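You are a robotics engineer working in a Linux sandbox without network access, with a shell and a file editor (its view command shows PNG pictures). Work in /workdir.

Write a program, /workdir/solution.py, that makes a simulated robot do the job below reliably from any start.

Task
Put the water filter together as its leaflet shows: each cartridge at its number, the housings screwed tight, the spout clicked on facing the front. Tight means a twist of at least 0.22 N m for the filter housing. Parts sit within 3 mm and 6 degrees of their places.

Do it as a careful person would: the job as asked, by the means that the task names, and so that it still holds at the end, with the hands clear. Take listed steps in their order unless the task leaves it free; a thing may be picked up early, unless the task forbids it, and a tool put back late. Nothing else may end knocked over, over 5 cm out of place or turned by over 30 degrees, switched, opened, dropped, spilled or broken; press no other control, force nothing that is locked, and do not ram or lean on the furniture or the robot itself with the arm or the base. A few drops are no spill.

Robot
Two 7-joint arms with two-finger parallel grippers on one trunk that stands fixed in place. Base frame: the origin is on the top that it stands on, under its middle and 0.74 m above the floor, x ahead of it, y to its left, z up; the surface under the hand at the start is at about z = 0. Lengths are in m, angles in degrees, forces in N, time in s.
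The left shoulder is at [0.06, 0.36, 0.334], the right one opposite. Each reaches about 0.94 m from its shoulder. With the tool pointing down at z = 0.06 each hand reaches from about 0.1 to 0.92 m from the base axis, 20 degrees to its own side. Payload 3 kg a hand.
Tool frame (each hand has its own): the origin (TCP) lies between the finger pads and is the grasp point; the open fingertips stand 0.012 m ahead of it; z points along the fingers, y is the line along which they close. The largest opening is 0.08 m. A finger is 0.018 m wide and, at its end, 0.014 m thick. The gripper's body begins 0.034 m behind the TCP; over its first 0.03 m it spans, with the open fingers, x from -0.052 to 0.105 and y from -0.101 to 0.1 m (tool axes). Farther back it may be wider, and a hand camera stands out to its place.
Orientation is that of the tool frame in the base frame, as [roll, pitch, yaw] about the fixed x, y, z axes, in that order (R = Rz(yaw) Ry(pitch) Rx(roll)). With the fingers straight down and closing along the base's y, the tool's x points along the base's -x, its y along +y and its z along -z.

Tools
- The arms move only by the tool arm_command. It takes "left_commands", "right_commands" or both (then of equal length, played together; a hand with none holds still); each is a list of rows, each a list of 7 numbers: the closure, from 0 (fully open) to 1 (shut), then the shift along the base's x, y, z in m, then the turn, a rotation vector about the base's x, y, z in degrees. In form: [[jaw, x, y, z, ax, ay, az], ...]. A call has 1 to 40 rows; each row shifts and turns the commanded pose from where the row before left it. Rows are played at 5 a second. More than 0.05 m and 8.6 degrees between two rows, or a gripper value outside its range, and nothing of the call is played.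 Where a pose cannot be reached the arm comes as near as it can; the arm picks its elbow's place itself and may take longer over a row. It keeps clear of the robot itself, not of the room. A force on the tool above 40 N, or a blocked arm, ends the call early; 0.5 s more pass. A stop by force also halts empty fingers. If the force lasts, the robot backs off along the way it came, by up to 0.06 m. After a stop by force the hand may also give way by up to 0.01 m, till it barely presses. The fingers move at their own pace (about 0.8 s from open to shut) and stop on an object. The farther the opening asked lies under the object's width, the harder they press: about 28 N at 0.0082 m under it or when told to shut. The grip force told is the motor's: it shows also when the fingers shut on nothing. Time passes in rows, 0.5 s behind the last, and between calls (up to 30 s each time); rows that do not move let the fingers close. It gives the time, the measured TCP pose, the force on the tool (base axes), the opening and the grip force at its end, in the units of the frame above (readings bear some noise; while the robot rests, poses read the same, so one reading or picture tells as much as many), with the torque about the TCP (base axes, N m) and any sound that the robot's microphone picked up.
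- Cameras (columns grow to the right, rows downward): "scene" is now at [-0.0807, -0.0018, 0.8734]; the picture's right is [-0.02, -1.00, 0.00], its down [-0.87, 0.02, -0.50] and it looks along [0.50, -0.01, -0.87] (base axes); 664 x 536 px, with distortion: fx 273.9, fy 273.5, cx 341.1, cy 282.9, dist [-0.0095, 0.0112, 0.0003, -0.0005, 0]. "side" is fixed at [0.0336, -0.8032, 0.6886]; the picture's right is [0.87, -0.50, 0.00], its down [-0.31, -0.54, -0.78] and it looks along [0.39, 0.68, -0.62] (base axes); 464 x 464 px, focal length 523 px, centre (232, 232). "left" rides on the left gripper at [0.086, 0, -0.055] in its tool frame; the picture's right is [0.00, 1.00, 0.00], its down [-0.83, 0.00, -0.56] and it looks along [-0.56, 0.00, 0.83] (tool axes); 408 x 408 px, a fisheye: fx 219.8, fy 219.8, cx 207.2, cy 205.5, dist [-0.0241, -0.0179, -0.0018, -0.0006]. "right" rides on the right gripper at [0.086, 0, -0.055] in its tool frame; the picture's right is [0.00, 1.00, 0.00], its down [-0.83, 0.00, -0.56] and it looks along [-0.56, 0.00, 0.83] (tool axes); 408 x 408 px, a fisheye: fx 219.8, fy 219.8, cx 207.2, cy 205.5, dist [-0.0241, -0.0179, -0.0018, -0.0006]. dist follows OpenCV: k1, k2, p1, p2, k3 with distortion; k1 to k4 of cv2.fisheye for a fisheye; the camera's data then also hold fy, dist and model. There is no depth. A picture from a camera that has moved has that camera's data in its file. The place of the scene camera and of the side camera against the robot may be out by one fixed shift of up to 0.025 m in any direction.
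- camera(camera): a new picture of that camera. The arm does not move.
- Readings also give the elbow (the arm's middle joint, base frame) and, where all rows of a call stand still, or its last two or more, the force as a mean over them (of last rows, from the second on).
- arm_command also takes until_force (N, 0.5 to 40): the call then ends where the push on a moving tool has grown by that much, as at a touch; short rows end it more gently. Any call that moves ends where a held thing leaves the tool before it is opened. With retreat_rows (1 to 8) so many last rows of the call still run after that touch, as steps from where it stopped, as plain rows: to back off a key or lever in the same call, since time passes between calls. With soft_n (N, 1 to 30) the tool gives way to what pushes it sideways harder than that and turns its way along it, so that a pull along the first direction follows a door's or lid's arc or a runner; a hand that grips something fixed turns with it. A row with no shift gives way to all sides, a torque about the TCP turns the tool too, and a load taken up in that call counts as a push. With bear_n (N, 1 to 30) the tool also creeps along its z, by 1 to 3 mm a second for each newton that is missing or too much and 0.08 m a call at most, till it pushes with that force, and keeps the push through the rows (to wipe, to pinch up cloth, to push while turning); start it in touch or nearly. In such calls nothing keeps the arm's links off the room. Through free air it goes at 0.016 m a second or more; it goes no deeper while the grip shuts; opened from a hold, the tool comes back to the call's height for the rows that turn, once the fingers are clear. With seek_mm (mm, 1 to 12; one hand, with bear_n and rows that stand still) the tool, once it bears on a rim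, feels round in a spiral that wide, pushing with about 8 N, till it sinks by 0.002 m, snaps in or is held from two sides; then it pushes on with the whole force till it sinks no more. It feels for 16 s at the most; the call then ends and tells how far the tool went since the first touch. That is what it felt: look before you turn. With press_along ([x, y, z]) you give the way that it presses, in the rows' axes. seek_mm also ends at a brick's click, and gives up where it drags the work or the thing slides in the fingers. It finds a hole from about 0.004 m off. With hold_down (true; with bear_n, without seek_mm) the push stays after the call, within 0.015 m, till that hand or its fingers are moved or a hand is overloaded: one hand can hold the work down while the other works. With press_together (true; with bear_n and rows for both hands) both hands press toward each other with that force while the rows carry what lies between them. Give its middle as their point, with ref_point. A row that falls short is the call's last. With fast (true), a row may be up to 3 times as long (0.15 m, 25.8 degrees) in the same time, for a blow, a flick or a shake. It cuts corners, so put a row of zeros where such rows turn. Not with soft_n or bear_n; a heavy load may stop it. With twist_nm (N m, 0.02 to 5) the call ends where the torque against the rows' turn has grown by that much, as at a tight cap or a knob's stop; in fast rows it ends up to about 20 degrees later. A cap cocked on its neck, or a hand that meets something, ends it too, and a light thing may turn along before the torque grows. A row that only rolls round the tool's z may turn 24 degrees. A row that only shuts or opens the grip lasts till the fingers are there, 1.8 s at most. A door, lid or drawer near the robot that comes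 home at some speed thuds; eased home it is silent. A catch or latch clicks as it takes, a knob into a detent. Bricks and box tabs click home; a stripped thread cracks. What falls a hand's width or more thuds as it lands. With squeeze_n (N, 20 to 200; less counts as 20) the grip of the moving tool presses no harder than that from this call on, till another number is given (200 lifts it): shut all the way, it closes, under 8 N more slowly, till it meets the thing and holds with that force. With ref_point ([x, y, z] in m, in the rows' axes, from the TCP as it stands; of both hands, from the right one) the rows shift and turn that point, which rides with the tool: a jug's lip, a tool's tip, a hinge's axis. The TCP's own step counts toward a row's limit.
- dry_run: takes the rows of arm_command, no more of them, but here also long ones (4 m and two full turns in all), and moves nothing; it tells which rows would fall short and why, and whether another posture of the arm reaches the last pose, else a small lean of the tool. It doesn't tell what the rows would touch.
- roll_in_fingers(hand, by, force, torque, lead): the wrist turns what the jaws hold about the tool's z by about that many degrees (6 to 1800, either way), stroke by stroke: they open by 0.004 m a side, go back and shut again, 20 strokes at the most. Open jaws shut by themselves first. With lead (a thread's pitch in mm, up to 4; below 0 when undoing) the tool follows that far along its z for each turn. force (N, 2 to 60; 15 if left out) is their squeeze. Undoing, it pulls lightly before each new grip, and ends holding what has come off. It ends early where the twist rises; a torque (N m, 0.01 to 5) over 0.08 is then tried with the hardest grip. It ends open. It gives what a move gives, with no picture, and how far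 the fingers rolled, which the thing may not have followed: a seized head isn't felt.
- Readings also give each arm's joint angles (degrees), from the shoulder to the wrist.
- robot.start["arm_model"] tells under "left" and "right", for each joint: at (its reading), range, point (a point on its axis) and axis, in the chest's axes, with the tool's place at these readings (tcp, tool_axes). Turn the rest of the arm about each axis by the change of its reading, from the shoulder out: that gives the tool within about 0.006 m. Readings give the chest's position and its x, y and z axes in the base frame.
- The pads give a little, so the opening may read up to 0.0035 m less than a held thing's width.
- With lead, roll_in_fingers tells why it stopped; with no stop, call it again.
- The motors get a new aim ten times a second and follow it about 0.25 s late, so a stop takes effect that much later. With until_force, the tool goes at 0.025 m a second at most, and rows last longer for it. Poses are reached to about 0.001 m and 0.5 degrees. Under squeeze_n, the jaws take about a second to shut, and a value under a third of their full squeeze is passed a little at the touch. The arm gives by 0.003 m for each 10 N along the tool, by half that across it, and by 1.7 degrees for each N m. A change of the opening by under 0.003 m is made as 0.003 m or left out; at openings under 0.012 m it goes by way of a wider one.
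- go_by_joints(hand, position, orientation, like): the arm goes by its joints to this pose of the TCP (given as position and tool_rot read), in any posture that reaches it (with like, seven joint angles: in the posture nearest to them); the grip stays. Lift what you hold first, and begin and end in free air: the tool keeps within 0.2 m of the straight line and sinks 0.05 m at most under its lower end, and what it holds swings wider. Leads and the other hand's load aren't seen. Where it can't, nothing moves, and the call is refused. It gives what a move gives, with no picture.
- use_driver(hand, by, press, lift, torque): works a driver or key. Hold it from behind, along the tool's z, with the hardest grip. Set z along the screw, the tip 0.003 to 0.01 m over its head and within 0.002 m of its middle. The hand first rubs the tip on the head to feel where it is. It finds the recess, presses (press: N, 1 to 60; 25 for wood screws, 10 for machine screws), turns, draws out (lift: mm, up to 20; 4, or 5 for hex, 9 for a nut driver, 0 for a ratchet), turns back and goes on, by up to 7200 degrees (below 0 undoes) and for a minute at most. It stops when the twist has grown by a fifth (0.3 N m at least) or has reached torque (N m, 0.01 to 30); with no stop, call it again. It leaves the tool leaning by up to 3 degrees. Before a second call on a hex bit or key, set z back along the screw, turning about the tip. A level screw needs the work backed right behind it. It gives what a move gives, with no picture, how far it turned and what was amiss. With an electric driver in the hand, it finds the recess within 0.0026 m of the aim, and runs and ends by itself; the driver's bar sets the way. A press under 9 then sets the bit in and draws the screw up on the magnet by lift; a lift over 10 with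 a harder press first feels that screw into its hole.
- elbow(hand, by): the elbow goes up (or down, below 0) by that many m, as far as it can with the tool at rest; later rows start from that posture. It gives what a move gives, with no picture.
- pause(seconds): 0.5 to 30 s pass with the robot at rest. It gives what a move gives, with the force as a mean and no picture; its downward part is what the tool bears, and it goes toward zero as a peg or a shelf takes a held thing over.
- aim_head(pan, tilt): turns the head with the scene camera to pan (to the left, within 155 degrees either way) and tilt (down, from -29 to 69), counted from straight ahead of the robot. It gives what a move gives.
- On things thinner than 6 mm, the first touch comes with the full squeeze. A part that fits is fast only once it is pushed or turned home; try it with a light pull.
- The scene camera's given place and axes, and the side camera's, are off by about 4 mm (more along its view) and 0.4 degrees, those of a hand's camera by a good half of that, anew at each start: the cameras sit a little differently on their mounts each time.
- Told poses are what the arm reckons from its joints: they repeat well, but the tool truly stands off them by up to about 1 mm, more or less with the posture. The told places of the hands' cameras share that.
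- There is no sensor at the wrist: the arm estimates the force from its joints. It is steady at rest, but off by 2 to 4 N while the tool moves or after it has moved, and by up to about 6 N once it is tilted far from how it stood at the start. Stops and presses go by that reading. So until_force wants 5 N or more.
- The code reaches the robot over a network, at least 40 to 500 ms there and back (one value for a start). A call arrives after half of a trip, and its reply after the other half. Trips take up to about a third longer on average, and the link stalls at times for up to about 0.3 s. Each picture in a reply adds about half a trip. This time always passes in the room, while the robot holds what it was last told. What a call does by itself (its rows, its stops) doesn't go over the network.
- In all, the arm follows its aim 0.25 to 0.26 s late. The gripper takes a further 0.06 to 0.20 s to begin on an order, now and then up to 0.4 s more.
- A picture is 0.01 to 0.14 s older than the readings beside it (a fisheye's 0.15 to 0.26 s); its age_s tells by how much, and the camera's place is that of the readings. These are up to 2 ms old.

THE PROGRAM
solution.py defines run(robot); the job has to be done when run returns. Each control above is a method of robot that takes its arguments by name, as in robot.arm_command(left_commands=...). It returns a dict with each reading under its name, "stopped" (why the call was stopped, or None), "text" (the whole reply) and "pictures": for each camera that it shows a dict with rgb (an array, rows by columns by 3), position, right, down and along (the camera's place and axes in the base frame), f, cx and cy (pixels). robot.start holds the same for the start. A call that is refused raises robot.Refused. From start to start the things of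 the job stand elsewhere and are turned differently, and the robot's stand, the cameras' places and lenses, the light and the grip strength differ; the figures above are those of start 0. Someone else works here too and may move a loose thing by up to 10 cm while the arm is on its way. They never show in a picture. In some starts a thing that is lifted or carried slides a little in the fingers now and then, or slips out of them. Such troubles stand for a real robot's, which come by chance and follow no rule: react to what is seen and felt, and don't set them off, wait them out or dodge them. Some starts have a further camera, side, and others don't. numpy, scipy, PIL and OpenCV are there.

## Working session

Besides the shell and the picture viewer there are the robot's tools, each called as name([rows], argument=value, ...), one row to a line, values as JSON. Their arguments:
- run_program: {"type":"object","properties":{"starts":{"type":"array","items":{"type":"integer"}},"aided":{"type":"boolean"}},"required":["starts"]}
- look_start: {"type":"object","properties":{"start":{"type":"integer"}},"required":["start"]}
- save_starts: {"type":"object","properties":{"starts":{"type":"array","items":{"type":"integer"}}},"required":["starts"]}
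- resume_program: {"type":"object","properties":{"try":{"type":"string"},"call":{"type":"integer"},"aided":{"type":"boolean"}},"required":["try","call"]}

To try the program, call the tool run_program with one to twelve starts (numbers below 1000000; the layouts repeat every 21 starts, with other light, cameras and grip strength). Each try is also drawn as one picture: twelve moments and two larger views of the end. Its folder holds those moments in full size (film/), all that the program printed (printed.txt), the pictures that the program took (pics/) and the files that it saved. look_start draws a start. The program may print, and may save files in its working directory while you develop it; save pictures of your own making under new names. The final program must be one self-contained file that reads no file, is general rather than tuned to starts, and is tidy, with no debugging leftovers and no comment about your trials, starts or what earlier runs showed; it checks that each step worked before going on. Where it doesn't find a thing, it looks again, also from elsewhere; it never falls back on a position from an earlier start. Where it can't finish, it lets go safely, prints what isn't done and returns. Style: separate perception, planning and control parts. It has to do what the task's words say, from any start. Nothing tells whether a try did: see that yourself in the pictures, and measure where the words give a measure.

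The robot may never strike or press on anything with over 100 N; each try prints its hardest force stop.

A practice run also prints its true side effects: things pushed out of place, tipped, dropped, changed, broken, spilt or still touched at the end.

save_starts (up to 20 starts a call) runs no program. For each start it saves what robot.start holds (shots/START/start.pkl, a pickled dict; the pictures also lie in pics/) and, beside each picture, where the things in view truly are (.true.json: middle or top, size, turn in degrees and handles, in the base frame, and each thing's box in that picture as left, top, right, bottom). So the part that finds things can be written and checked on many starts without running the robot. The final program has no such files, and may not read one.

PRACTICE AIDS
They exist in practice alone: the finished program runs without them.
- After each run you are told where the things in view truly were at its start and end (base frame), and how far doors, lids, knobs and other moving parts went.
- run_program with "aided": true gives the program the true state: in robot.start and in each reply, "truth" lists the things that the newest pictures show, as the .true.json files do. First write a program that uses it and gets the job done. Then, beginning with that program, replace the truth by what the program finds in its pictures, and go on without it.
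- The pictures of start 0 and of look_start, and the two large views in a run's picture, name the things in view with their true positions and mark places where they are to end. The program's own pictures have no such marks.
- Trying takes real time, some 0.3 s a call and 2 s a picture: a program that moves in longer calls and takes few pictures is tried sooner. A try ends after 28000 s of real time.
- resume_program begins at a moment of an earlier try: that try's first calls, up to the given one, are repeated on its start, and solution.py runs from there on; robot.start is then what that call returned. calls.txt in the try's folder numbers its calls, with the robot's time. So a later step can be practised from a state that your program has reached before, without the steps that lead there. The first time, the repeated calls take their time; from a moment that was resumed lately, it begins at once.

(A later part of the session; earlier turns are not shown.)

View /workdir/v/a.png

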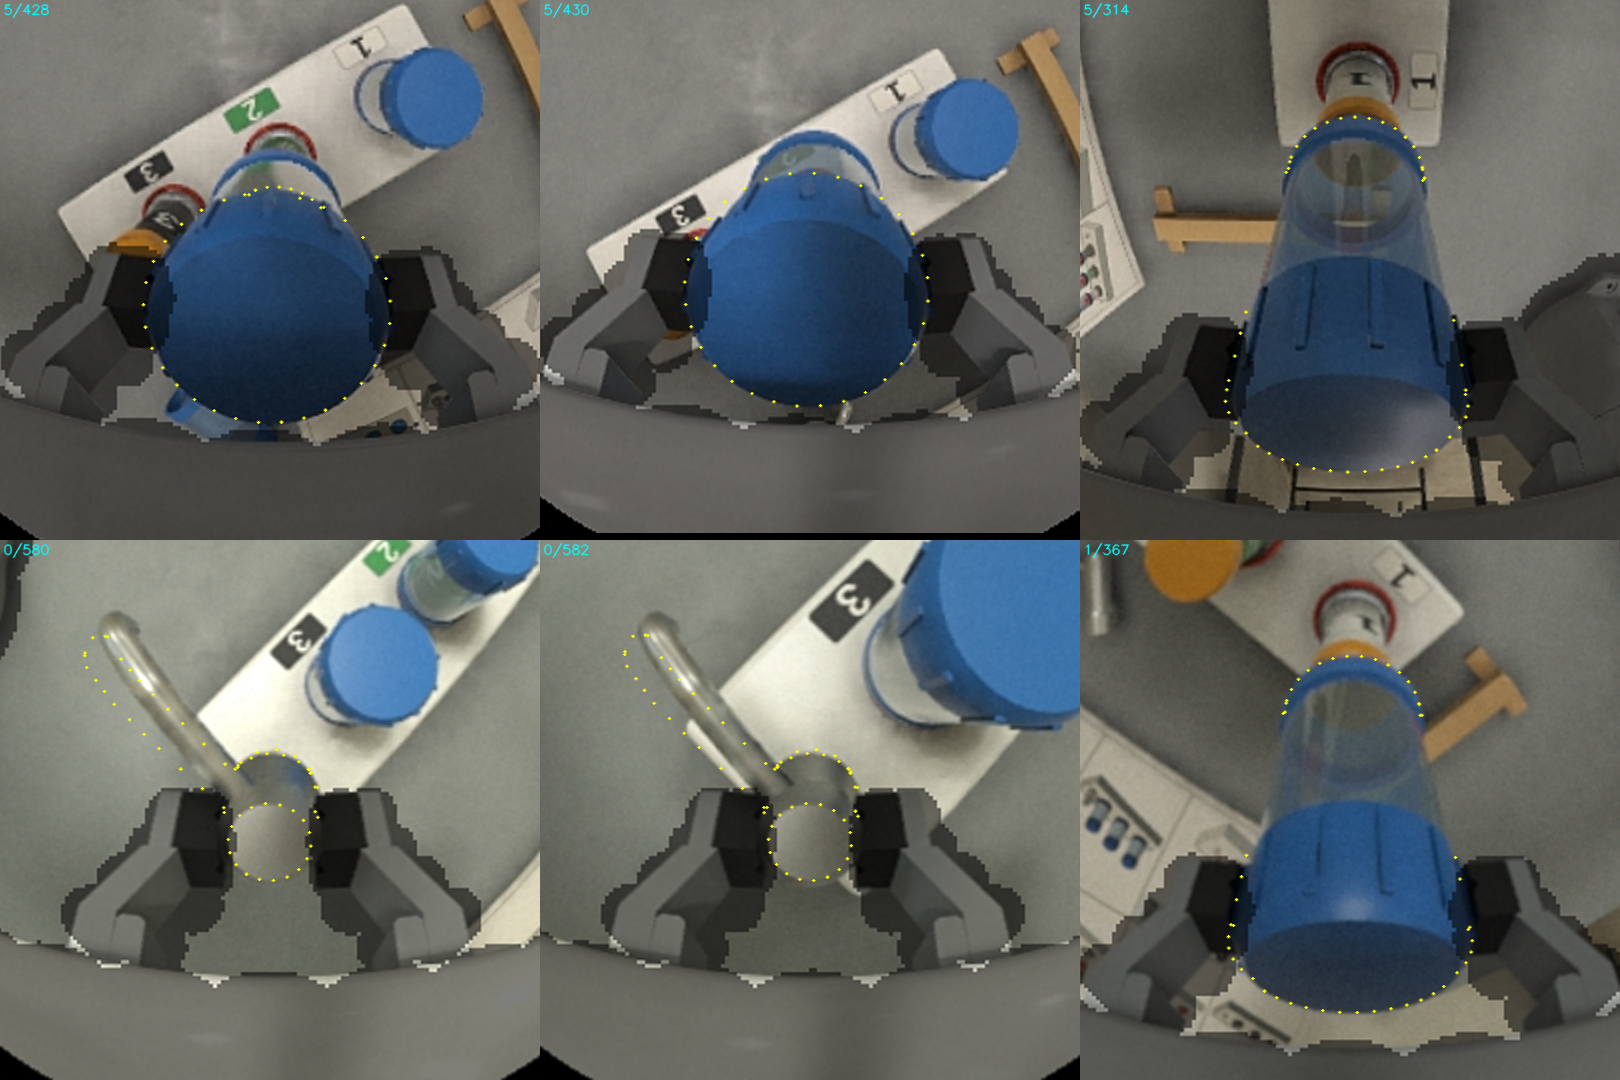

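```bash
cd /workdir && wc -l src/* && cat build.sh && cat src/a_geometry.py src/b_things.py src/c_robot.py
```

```text
  158 src/a_geometry.py
  211 src/b_things.py
  124 src/c_robot.py
  456 src/d_perception.py
  439 src/e_planning.py
  308 src/f_control.py
  242 src/g_job.py
 1938 total
#!/bin/bash
cd /workdir; cat src/[a-z]_*.py "$@" > solution.py; python -m py_compile solution.py && wc -l solution.py
"""Assembles the water filter: rings, cartridges, caps, housings, spout.

The file has five parts: geometry, the models of things and robot, perception, planning and control,
followed by the job itself. Lengths are in metres, angles in degrees, poses are 4 x 4 matrices.
"""
import contextlib
import copy
import functools
import itertools

import cv2
import numpy as np
from scipy.spatial import ConvexHull
from scipy.spatial.transform import Rotation

HANDS = ("left", "right")
X, Y, Z = np.eye(3)


class Setback(Exception):
    """A step did not work out; it may be tried again."""


# ======================================================================================
# Geometry
# ======================================================================================

def shift(*offset):
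    pose = np.eye(4)
    pose[:3, 3] = np.ravel(offset)
    return pose


def turn(axis, degrees=1.0):
    pose = np.eye(4)
    pose[:3, :3] = Rotation.from_rotvec(np.multiply(axis, degrees), degrees=True).as_matrix()
    return pose


def frame(position, axes):
    pose = shift(position)
    pose[:3, :3] = axes
    return pose


def inverse(pose):
    return frame(-pose[:3, 3] @ pose[:3, :3], pose[:3, :3].T)


def carry(pose, points):
    """Points moved by one pose, or by each of a stack of poses."""
    offset = pose[:3, 3] if pose.ndim == 2 else pose[:, None, :3, 3]
    return points @ np.swapaxes(pose[..., :3, :3], -1, -2) + offset


def length(vectors):
    return np.sqrt(np.einsum("...i,...i", vectors, vectors))


def unit(vectors):
    return vectors / (length(vectors)[..., None] + 1e-12)


def angle_between(a, b):
    return np.degrees(np.arccos(np.clip(unit(a) @ unit(b), -1, 1)))


def heading(vector):
    return np.degrees(np.arctan2(vector[1], vector[0]))


def rotation_vectors(rotations):
    """Axis times angle, in radians, for a stack of rotation matrices."""
    sines = (rotations[:, (2, 0, 1), (1, 2, 0)] - rotations[:, (1, 2, 0), (2, 0, 1)]) / 2
    return unit(sines) * np.arctan2(length(sines), (np.trace(rotations, axis1=1, axis2=2) - 1) / 2)[:, None]


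def step_between(start, goal):
    """Shift and rotation vector, in the base's axes, that lead from one pose to another."""
    rotation = Rotation.from_matrix(goal[:3, :3] @ start[:3, :3].T)
    return np.r_[goal[:3, 3] - start[:3, 3], rotation.as_rotvec(degrees=True)]


def stepped(pose, step):
    return frame(pose[:3, 3] + step[:3], turn(step[3:])[:3, :3] @ pose[:3, :3])


def pointing_down(yaw, tilt=0.0):
    """Tool orientation: fingers down, then tilted about their closing line, then turned about z."""
    return turn(Z, yaw) @ turn(Y, 180 + tilt)


def ramp(values, start, end):
    """0 at start, 1 at end, level beyond."""
    return np.clip((values - start) / (end - start), 0, 1)


def ring_of(count):
    angles = np.arange(count) * 2 * np.pi / count
    return np.c_[np.cos(angles), np.sin(angles), np.zeros(count)]


class Block:
    def __init__(self, low, high, axes=np.eye(3)):
        self.middle, self.half, self.axes = np.add(low, high) / 2, np.abs(np.subtract(high, low)) / 2, axes

    def distance(self, points):
        excess = np.abs(points @ self.axes - self.middle) - self.half
        deepest = np.maximum(np.maximum(excess[..., 0], excess[..., 1]), excess[..., 2])
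        return length(np.maximum(excess, 0)) + np.minimum(deepest, 0)

    def skin(self):
        lattice = np.array(list(itertools.product(np.linspace(-1, 1, 9), repeat=3)))
        return (self.middle + self.half * lattice[(np.abs(lattice) == 1).sum(1) >= 2]) @ self.axes.T


class Drum:
    """An upright cylinder, or a tube where a bore is given."""

    def __init__(self, radius, bottom, top, at=(0.0, 0.0), bore=None):
        self.radius, self.bottom, self.top, self.at, self.bore = radius, bottom, top, at, bore

    def distance(self, points):
        reach = np.hypot(points[..., 0] - self.at[0], points[..., 1] - self.at[1])
        side = reach - self.radius if self.bore is None else np.maximum(reach - self.radius, self.bore - reach)
        end = np.maximum(self.bottom - points[..., 2], points[..., 2] - self.top)
        return np.hypot(np.maximum(side, 0), np.maximum(end, 0)) + np.minimum(np.maximum(side, end), 0)

    def skin(self):
        return np.vstack([ring_of(16) * self.radius + (*self.at, z) for z in (self.bottom, self.top)])


class Rod:
    def __init__(self, start, end, radius):
        self.start, self.span, self.radius = np.array(start), np.subtract(end, start), radius

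    def distance(self, points):
        offset = points - self.start
        share = np.clip(offset @ self.span / (self.span @ self.span), 0, 1)
        return length(offset - share[..., None] * self.span) - self.radius

    def skin(self):
        star = np.vstack([np.eye(3), -np.eye(3)]) * self.radius
        return np.vstack([self.start + star, self.start + self.span + star])


class Hull:
    def __init__(self, corners):
        self.planes = np.unique(ConvexHull(corners).equations.round(6), axis=0)

    def distance(self, points):
        return (points @ self.planes[:, :3].T + self.planes[:, 3]).max(-1)


def nearest_surface(solids, points):
    return np.min([solid.distance(points) for solid in solids], axis=0)


# ======================================================================================
# Models of the things
# ======================================================================================

# Weights of red, green and blue under which a surface is brighter than what lies around it.
TONES = {"red": (1, -1, 0), "orange": (1, 0, -1), "wood": (1, 0, -1), "green": (-0.5, 1, -0.5), "blue": (-1, 0, 1),
         "white": (0.33, 0.33, 0.33), "black": (-0.33, -0.33, -0.33), "steel": (0, 0, 0)}
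OUTLINE = np.dtype([("point", float, 3), ("tangent", float, 3), ("radius", float), ("side", float),
                    ("tone", float, 3), ("silhouette", bool)])


def outline(points, tangents, colour, radius=0.0, sides=(1, -1), silhouette=True):
    """Samples of a curve, thickened by a radius, whose borders show as edges in a picture."""
    samples = np.zeros((len(sides), len(points)), OUTLINE)
    samples["point"], samples["tangent"], samples["radius"] = points, unit(np.asarray(tangents, float)), radius
    samples["side"], samples["tone"], samples["silhouette"] = np.array(sides)[:, None], TONES[colour], silhouette
    return samples.ravel()


def rim(radius, z, colour, rounding=0.0, at=(0.0, 0.0), count=32, **options):
    spokes = ring_of(count)
    return outline(spokes * (radius - rounding) + (*at, z), np.cross(Z, spokes), colour, rounding, **options)


def flanks(radius, bottom, top, colour, at=(0.0, 0.0)):
    count = max(2, round((top - bottom) / 0.005))
    return outline(np.linspace((*at, bottom), (*at, top), count), Z, colour, radius)


def border(corners, colour, spacing=0.005, closed=True, inset=0.003):
    """The straight edges of a flat patch whose corners run anticlockwise as seen by the camera."""
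    corners, edges = np.array(corners, float), []
    for start, end in zip(corners, np.roll(corners, -1, 0) if closed else corners[1:]):
        along, count = unit(end - start), max(2, round(np.linalg.norm(end - start) / spacing))
        points = np.linspace(start + inset * along, end - inset * along, count)
        edges.append(outline(points, along, colour, sides=(1,), silhouette=False))
    return np.concatenate(edges)


def rectangle(x, y, z, depth, width):
    return [(x + a * depth / 2, y + b * width / 2, z) for a, b in ((-1, -1), (1, -1), (1, 1), (-1, 1))]


def filling(radius, bottom, top, levels, at=(0.0, 0.0)):
    """Points inside an upright cylinder."""
    spokes = np.vstack([ring_of(6), np.zeros(3)]) * radius
    return np.vstack([spokes + (*at, z) for z in np.linspace(bottom, top, levels)])


def grid(xs, ys, z):
    return np.array([(x, y, z) for x in xs for y in ys])


class Kind:
    """What things of one sort have in common. The frame's origin is the middle of the foot, z points up."""

    def __init__(self, name, radius, height, solids, edges, colours, bounds=None, symmetric=True):
        self.name, self.radius, self.height, self.symmetric = name, radius, height, symmetric
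        self.solids, self.edges, self.colours = solids, np.concatenate(edges), colours
        self.bounds = Block(*(bounds or ((-radius, -radius, 0), (radius, radius, height))))
        self.middle = np.array([0, 0, height / 2])
        self.weight = sum(max(weight, 0) for _, _, weight in colours)
        self.skin = np.vstack([solid.skin() for solid in solids])


class Thing:
    def __init__(self, kind, pose):
        self.kind, self.pose = kind, pose

    @property
    def middle(self):
        return carry(self.pose, self.kind.middle)

    @property
    def lean(self):
        return angle_between(self.pose[:3, 2], Z)

    def distance(self, points):
        local = carry(inverse(self.pose), points)
        distance = self.kind.bounds.distance(local)
        near = distance < 0.06
        if near.any():
            distance[near] = nearest_surface(self.kind.solids, local[near])
        return distance


DECK = 0.038
NECK_RADIUS, NECK_TOP, PEG_TOP = 0.0203, 0.054, 0.060
NECKS = [(0.0, 0.09), (0.0, 0.0), (0.0, -0.09)]
NIPPLE, NIPPLE_TOP = (0.0, -0.155), 0.052
BODY_MIDDLE = -0.022
LABEL_X = -0.0408
RING_RADIUS, RING_WALL = 0.0235, 0.0025
REST_TOP = 0.018
LEAFLET_AXES = turn(Y, 27)[:3, :3]
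SPOUT_TUBE = np.array([(-0.011, 0, 0.051), (-0.03, 0, 0.055), (-0.043, 0, 0.058), (-0.054, 0, 0.055),
                       (-0.058, 0, 0.049), (-0.06, 0, 0.04)])


def base_kind():
    """Its origin lies under the middle neck; the labels face -x."""
    raised = [Drum(NECK_RADIUS, DECK, NECK_TOP, at, bore=0.0175) for at in NECKS]
    raised += [Drum(0.005, DECK, PEG_TOP, at) for at in NECKS] + [Drum(0.005, DECK, NIPPLE_TOP, NIPPLE)]
    low, high = (-0.055, BODY_MIDDLE - 0.16, 0), (0.055, BODY_MIDDLE + 0.16, DECK)
    inlet = Block((-0.008, high[1], 0.01), (0.008, high[1] + 0.014, 0.028))
    edges = [border(rectangle(0, BODY_MIDDLE, DECK - 0.003, 0.1096, 0.3196), "white", 0.012, inset=0.01),
             border(rectangle(LABEL_X, NECKS[1][1], DECK, 0.0162, 0.0366), "green", 0.003),
             border(rectangle(LABEL_X, NECKS[2][1], DECK, 0.0162, 0.0366), "black", 0.003)]
    edges += [rim(0.0175, NECK_TOP, "black", at=at, sides=(1,), silhouette=False) for at in NECKS]
    colours = [("white", grid((0.045,), np.linspace(-0.17, 0.13, 11), DECK), 1),
               ("white", grid((-0.04, 0), (-0.172, -0.13, -0.045, 0.045, 0.128), DECK), 1),
               ("green", grid((LABEL_X,), NECKS[1][1] + np.array([-0.012, 0.012]), DECK), 0.5),
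               ("white", grid((LABEL_X,), NECKS[2][1] + np.array([-0.013, 0.013]), DECK), -0.5),
               ("white", grid((-0.085, 0.085), np.linspace(-0.17, 0.13, 7), 0.02), -0.5)]
    return Kind("base", 0.19, PEG_TOP, [Block(low, high), inlet] + raised, edges, colours,
                bounds=(low, (0.055, high[1] + 0.014, PEG_TOP)), symmetric=False)


def leaflet_kind():
    """Its origin is the middle of its lower edge; the printed face looks along -x."""
    def on_face(across, up):
        return grid((0,), across, 0) + up * LEAFLET_AXES[:, 2]

    solids = [Block((0, -0.21, 0), (0.012, 0.21, 0.297), LEAFLET_AXES), Block((0.12, -0.21, 0), (0.195, 0.21, 0.25))]
    corners = np.vstack([on_face((0.21,), 0.12), on_face((0.21, -0.21), 0), on_face((-0.21,), 0.12)])
    across = np.linspace(-0.195, 0.195, 9)
    colours = [("white", np.vstack([on_face(across, up) for up in (0.01, 0.04, 0.08)]), 1),
               ("white", grid((-0.02,), across, 0), -0.6), ("white", grid((0.0, 0.02), (-0.235, 0.235), 0), -0.4)]
    return Kind("leaflet", 0.22, 0.265, solids, [border(corners, "white", 0.015, closed=False, inset=0.01)], colours,
                bounds=((0, -0.21, 0), (0.195, 0.21, 0.265)), symmetric=False)


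def rest_kind():
    solids = [Block((-0.105, -0.011, 0), (0.105, 0.011, REST_TOP))]
    solids += [Block((x - 0.008, -0.035, 0), (x + 0.008, 0.035, 0.008)) for x in (-0.095, 0.095)]
    colours = [("wood", grid(np.linspace(-0.1, 0.1, 17), (-0.005, 0.005), REST_TOP), 1),
               ("wood", grid((-0.095, 0.095), (-0.028, 0.028), 0.006), 0.3)]
    return Kind("rest", 0.11, REST_TOP, solids, [border(rectangle(0, 0, REST_TOP, 0.21, 0.022), "wood", 0.01)], colours,
                bounds=((-0.105, -0.035, 0), (0.105, 0.035, REST_TOP)), symmetric=False)


def ring_kind():
    outer = RING_RADIUS + RING_WALL
    return Kind("ring", outer, 2 * RING_WALL, [Drum(outer, 0, 2 * RING_WALL, bore=RING_RADIUS - RING_WALL)],
                [rim(outer, RING_WALL, "red", RING_WALL, silhouette=False)],
                [("red", ring_of(24) * RING_RADIUS + RING_WALL * Z, 1)])


def cartridge_kind(number, colour):
    radius, height = 0.0168, 0.095
    side = "steel" if colour == "white" else colour
    edges = [flanks(radius, 0.004, height - 0.004, side), rim(radius, 0, side), rim(radius, height, colour),
             rim(0.0065, height, "black", count=14, sides=(1,), silhouette=False)]
    around = np.vstack([ring_of(8) * 0.036 + z * Z for z in (0.01, height - 0.01)])
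    colours = [(colour, filling(0.012, 0.006, height - 0.006, 6), 1), (colour, around, -0.8)]
    if colour == "white":
        colours.append((colour, ring_of(8) * 0.012 + height * Z, 1))
    return Kind(f"cartridge {number}", radius, height, [Drum(radius, 0, height)], edges, colours)


def cap_kind():
    radius, height = 0.0197, 0.014
    edges = [flanks(radius, 0.003, height - 0.003, "orange"), rim(radius, 0, "orange"), rim(radius, height, "orange")]
    return Kind("cap", radius, height, [Drum(radius, 0, height)], edges, [("orange", filling(0.016, 0.003, 0.011, 2), 1)])


def housing_kind():
    radius, height = 0.026, 0.104
    solids = [Drum(radius, 0, 0.012), Drum(0.0235, 0, height), Drum(radius, 0.074, 0.1)]
    edges = [rim(radius, 0, "blue"), flanks(radius, 0.002, 0.01, "blue"), flanks(radius, 0.077, 0.097, "blue"),
             rim(radius, 0.1, "blue"), rim(0.022, height, "blue")]
    colours = [("blue", filling(0.02, 0.08, 0.098, 3), 1), ("blue", ring_of(10) * 0.0235 + 0.006 * Z, 0.5),
               ("glass", filling(0.016, 0.025, 0.06, 3), 0.5)]
    return Kind("housing", radius, height, solids, edges, colours)


def spout_kind():
    """Its tube points along -x."""
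    solids = [Drum(0.0147, 0, 0.015), Drum(0.0108, 0, 0.063)]
    solids += [Rod(start, end, 0.00375) for start, end in zip(SPOUT_TUBE, SPOUT_TUBE[1:])]
    tube = np.vstack([np.linspace(start, end, 3, endpoint=False) for start, end in zip(SPOUT_TUBE, SPOUT_TUBE[1:])])
    edges = [rim(0.0147, 0, "steel", count=14), flanks(0.0147, 0.002, 0.012, "steel"), flanks(0.0108, 0.03, 0.058, "steel"),
             outline(tube, np.gradient(tube, axis=0), "steel", 0.00375)]
    edges += [rim(radius, z, "steel", count=18, sides=(1,), silhouette=False) for radius, z in ((0.0145, 0.0147), (0.0082, 0.0628))]
    colours = [("steel", np.vstack([filling(0.011, 0.004, 0.012, 2), filling(0.007, 0.025, 0.058, 3)]), 1),
               ("steel", tube[2:], 1), ("steel", grid((0.035, -0.085), (-0.02, 0.02), 0.01), -0.5)]
    return Kind("spout", 0.015, 0.063, solids, edges, colours,
                bounds=((-0.064, -0.015, 0), (0.015, 0.015, 0.063)), symmetric=False)


BASE, LEAFLET, REST, RING, CAP, HOUSING, SPOUT = (
    base_kind(), leaflet_kind(), rest_kind(), ring_kind(), cap_kind(), housing_kind(), spout_kind())
LYING_SPOUTS = [shift(0, 0, 0.0128) @ turn(X, side * 94) @ shift(-SPOUT.middle) for side in (1, -1)]
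CARTRIDGES = [cartridge_kind(number + 1, colour) for number, colour in enumerate(("white", "green", "black"))]


class Seat:
    """Where a part belongs, in the base's frame, and from how far above it the part begins to engage."""

    def __init__(self, name, kind, at, floor, entry):
        self.name, self.kind, self.pose, self.entry = name, kind, shift(*at, floor), entry - floor


CARTRIDGE_TOP, CAP_TOP, THREAD_LENGTH, THREAD_PITCH = 0.133, 0.139, 0.009, 0.003
SEATS = ([Seat(f"ring {n}", RING, at, DECK, PEG_TOP) for n, at in enumerate(NECKS, 1)]
         + [Seat(kind.name, kind, at, DECK, PEG_TOP) for kind, at in zip(CARTRIDGES, NECKS)]
         + [Seat(f"cap {n}", CAP, at, CAP_TOP - CAP.height, CARTRIDGE_TOP) for n, at in enumerate(NECKS, 1)]
         + [Seat(f"housing {n}", HOUSING, at, DECK + RING.height, CAP_TOP) for n, at in enumerate(NECKS, 1)]
         + [Seat("spout", SPOUT, NIPPLE, DECK, NIPPLE_TOP)])


# ======================================================================================
# Model of the robot
# ======================================================================================

def row_of_balls(start, end, radius, count):
    return np.c_[np.linspace(start, end, count), np.full(count, radius)]


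HAND_BALLS = np.vstack(
    [row_of_balls((x, -0.09, -0.045), (x, 0.09, -0.045), 0.012, 11) for x in (-0.011, 0.011)]
    + [row_of_balls((0, -0.076, -0.075), (0, 0.076, -0.075), 0.029, 7),
       row_of_balls((0, -0.06, -0.125), (0, 0.06, -0.125), 0.028, 2),
       row_of_balls((0.04, 0, -0.088), (0.075, 0, -0.075), 0.014, 3),
       row_of_balls((0.095, 0, -0.061), (0.095, 0, -0.061), 0.02, 1)]
    + [row_of_balls((-0.041, y, -0.054), (-0.041, y, -0.074), 0.013, 2) for y in (-0.008, 0.008)])
COARSE_HAND = np.vstack([row_of_balls((0, -0.076, -0.06), (0, 0.076, -0.06), 0.028, 5),
                         row_of_balls((0, -0.07, -0.105), (0, 0.07, -0.105), 0.03, 2),
                         [(-0.036, 0, -0.062, 0.022), (0.055, 0, -0.083, 0.018), (0.095, 0, -0.061, 0.02)]])
FINGER_BALLS = np.array([(x, y, z, 0.005) for x in (-0.0045, 0.0045)
                         for y, z in ((0.005, 0.007), (0.0115, 0.007), (0.005, -0.002), (0.014, -0.003),
                                      (0.007, -0.011), (0.019, -0.012), (0.025, -0.021), (0.014, -0.022))])
PEDESTAL = np.vstack([ring_of(12) * 0.073, ring_of(12) * 0.06 + 0.14 * Z, grid((-0.15,), (-0.05, 0.05), 0.09)]
                     + [grid((x,), (-y, y), z) for x, y in ((0.008, 0.094), (-0.008, 0.095), (-0.15, 0.07))
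                        for z in (0, 0.014)])
POST = [Drum(0.05, 0, 0.06), Block((-0.11, -0.028, 0.06), (0.075, 0.028, 0.115)),
        Rod((0, 0, 0.1), (-0.1, 0, 0.85), 0.018), Rod((-0.1, 0, 0.8), (-0.1, 0, 0.9), 0.09)]

STAND_BALLS = np.vstack([row_of_balls((0, 0, 0.02), (0, 0, 0.14), 0.075, 3), row_of_balls((-0.08, 0, 0.04), (-0.08, 0, 0.04), 0.09, 1)]
                        + [row_of_balls((0, y, 0.005), (-0.06, y, 0.005), 0.028, 3) for y in (-0.075, 0.075)])
POST_BALLS = np.vstack([row_of_balls((0, 0, 0.01), (0, 0, 0.05), 0.058, 2), row_of_balls((-0.1, 0, 0.1), (0.06, 0, 0.1), 0.035, 6),
                        row_of_balls((0, 0, 0.1), (-0.06, 0, 0.55), 0.025, 15)])


def finger_balls(gap):
    one = FINGER_BALLS + (0, gap / 2, 0, 0)
    return np.vstack([one, one * (1, -1, 1, 1)])


class Arm:
    """Kinematics of one arm, and its body as a set of balls."""

    def __init__(self, hand, start):
        model = start["arm_model"][hand]
        chest = frame(start["chest position"], np.transpose(start["chest axes"]))
        self.axis = unit(np.array(model["axis"]) @ chest[:3, :3].T)
        self.point = carry(chest, np.array(model["point"]))
        self.at = np.array(model["at"])
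        self.low, self.high = np.transpose(model["range"])
        self.tool = chest @ frame(model["tcp"], Rotation.from_matrix(np.transpose(model["tool_axes"])).as_matrix())
        self.skew = np.cross(np.eye(3), self.axis[:, None])
        self.shoulder = self.point[1]
        self.pedestal = Hull(PEDESTAL + self.shoulder * (1, 1, 0))
        self.link_of_ball, self.balls = self._body()

    def _body(self):
        shoulder, elbow, wrist, side = self.point[1], self.point[3], self.point[4], self.axis
        upper = unit(self.point[2] - shoulder)
        fore = side[4] * np.sign(side[4] @ (wrist - elbow))
        tcp, along = self.tool[:3, 3], self.tool[:3, 2]
        body = [(0, shoulder - 0.075 * side[1], 0.056), (0, shoulder - 0.03 * side[1], 0.06),
                (0, shoulder - 0.06 * Z - 0.04 * side[1], 0.058), (0, shoulder - 0.12 * Z, 0.06),
                (0, shoulder - 0.17 * Z, 0.06),
                (1, shoulder + 0.03 * side[1], 0.058), (1, shoulder + 0.075 * side[1], 0.056),
                (1, shoulder + 0.06 * upper + 0.04 * side[1], 0.058), (1, shoulder + 0.12 * upper, 0.058),
                (1, shoulder + 0.17 * upper, 0.058),
                (2, shoulder + 0.22 * upper, 0.06), (2, shoulder + 0.26 * upper, 0.055),
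                (2, elbow + 0.02 * side[3], 0.055), (2, elbow + 0.06 * side[3], 0.053),
                (3, elbow - 0.02 * side[3], 0.055), (3, elbow - 0.06 * side[3], 0.053),
                (3, wrist - 0.33 * fore, 0.055), (3, wrist - 0.28 * fore, 0.057),
                (4, wrist - 0.22 * fore, 0.056), (4, wrist - 0.18 * fore + 0.04 * side[5], 0.046),
                (4, wrist - 0.125 * fore + 0.068 * side[5], 0.042), (4, wrist - 0.065 * fore + 0.078 * side[5], 0.044),
                (4, wrist + 0.03 * side[5], 0.052), (4, wrist + 0.08 * side[5], 0.05),
                (5, wrist - 0.008 * side[5], 0.052), (5, tcp - 0.245 * along, 0.047), (5, tcp - 0.2 * along, 0.047),
                (6, tcp - 0.165 * along, 0.046), (6, tcp - 0.135 * along, 0.046)]
        return np.array([b[0] for b in body]), np.array([[*b[1], b[2]] for b in body])

    def links(self, joints):
        angle = np.radians(np.atleast_2d(joints) - self.at)[..., None, None]
        rotation = np.eye(3) + np.sin(angle) * self.skew + (1 - np.cos(angle)) * (self.skew @ self.skew)
        links = np.zeros(rotation.shape[:2] + (4, 4))
        links[..., :3, :3], links[..., 3, 3] = rotation, 1
        links[..., :3, 3] = self.point - (rotation @ self.point[..., None])[..., 0]
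        for joint in range(1, 7):
            links[:, joint] = links[:, joint - 1] @ links[:, joint]
        return links

    def tool_poses(self, joints):
        return self.links(joints)[:, 6] @ self.tool

    def placed_balls(self, joints, tool_balls):
        """Middles (postures x balls x 3) and radii of the arm's balls, followed by those that ride on the tool."""
        links = self.links(joints)
        placed = [carry(links[:, link], self.balls[self.link_of_ball == link, :3]) for link in range(7)]
        placed.append(carry(links[:, 6] @ self.tool, tool_balls[:, :3]))
        return np.concatenate(placed, axis=1), np.r_[self.balls[:, 3], tool_balls[:, 3]]

    def solve(self, goals, joints, rounds=30, margin=5.0):
        """Postures that reach the goals by the least joint motion from the given ones, and which of them do."""
        solutions = np.array(np.atleast_2d(joints), float)
        goals = np.broadcast_to(goals, (len(solutions), 4, 4))
        low, high = self.low + margin, self.high - margin
        open_cases, misses = np.arange(len(solutions)), np.zeros(len(solutions))
        for _ in range(rounds):
            joints = solutions[open_cases]
            links = self.links(joints)
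            tool = links[:, 6] @ self.tool
            twist = rotation_vectors(goals[open_cases, :3, :3] @ tool[:, :3, :3].transpose(0, 2, 1))
            error = np.c_[goals[open_cases, :3, 3] - tool[:, :3, 3], 0.3 * twist]
            misses[open_cases] = size = np.linalg.norm(error, axis=1)
            axes = (links[..., :3, :3] @ self.axis[..., None])[..., 0]
            points = (links[..., :3, :3] @ self.point[..., None])[..., 0] + links[..., :3, 3]
            jacobian = np.concatenate([np.cross(axes, tool[:, None, :3, 3] - points), 0.3 * axes], -1)
            pull = (jacobian @ error[..., None])[..., 0]
            jacobian *= ~((joints <= low) & (pull < 0) | (joints >= high) & (pull > 0))[..., None]
            normal = jacobian.transpose(0, 2, 1) @ jacobian + (1e-5 + 0.05 * size ** 2)[:, None, None] * np.eye(6)
            change = np.degrees(jacobian @ np.linalg.solve(normal, error[..., None]))[..., 0]
            change *= np.minimum(1, 25 / (np.abs(change).max(1, keepdims=True) + 1e-9))
            solutions[open_cases] = np.clip(joints + change, low, high)
            open_cases = open_cases[size > 3e-4]
            if not len(open_cases):
                break
        return solutions, misses < 1e-3
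```

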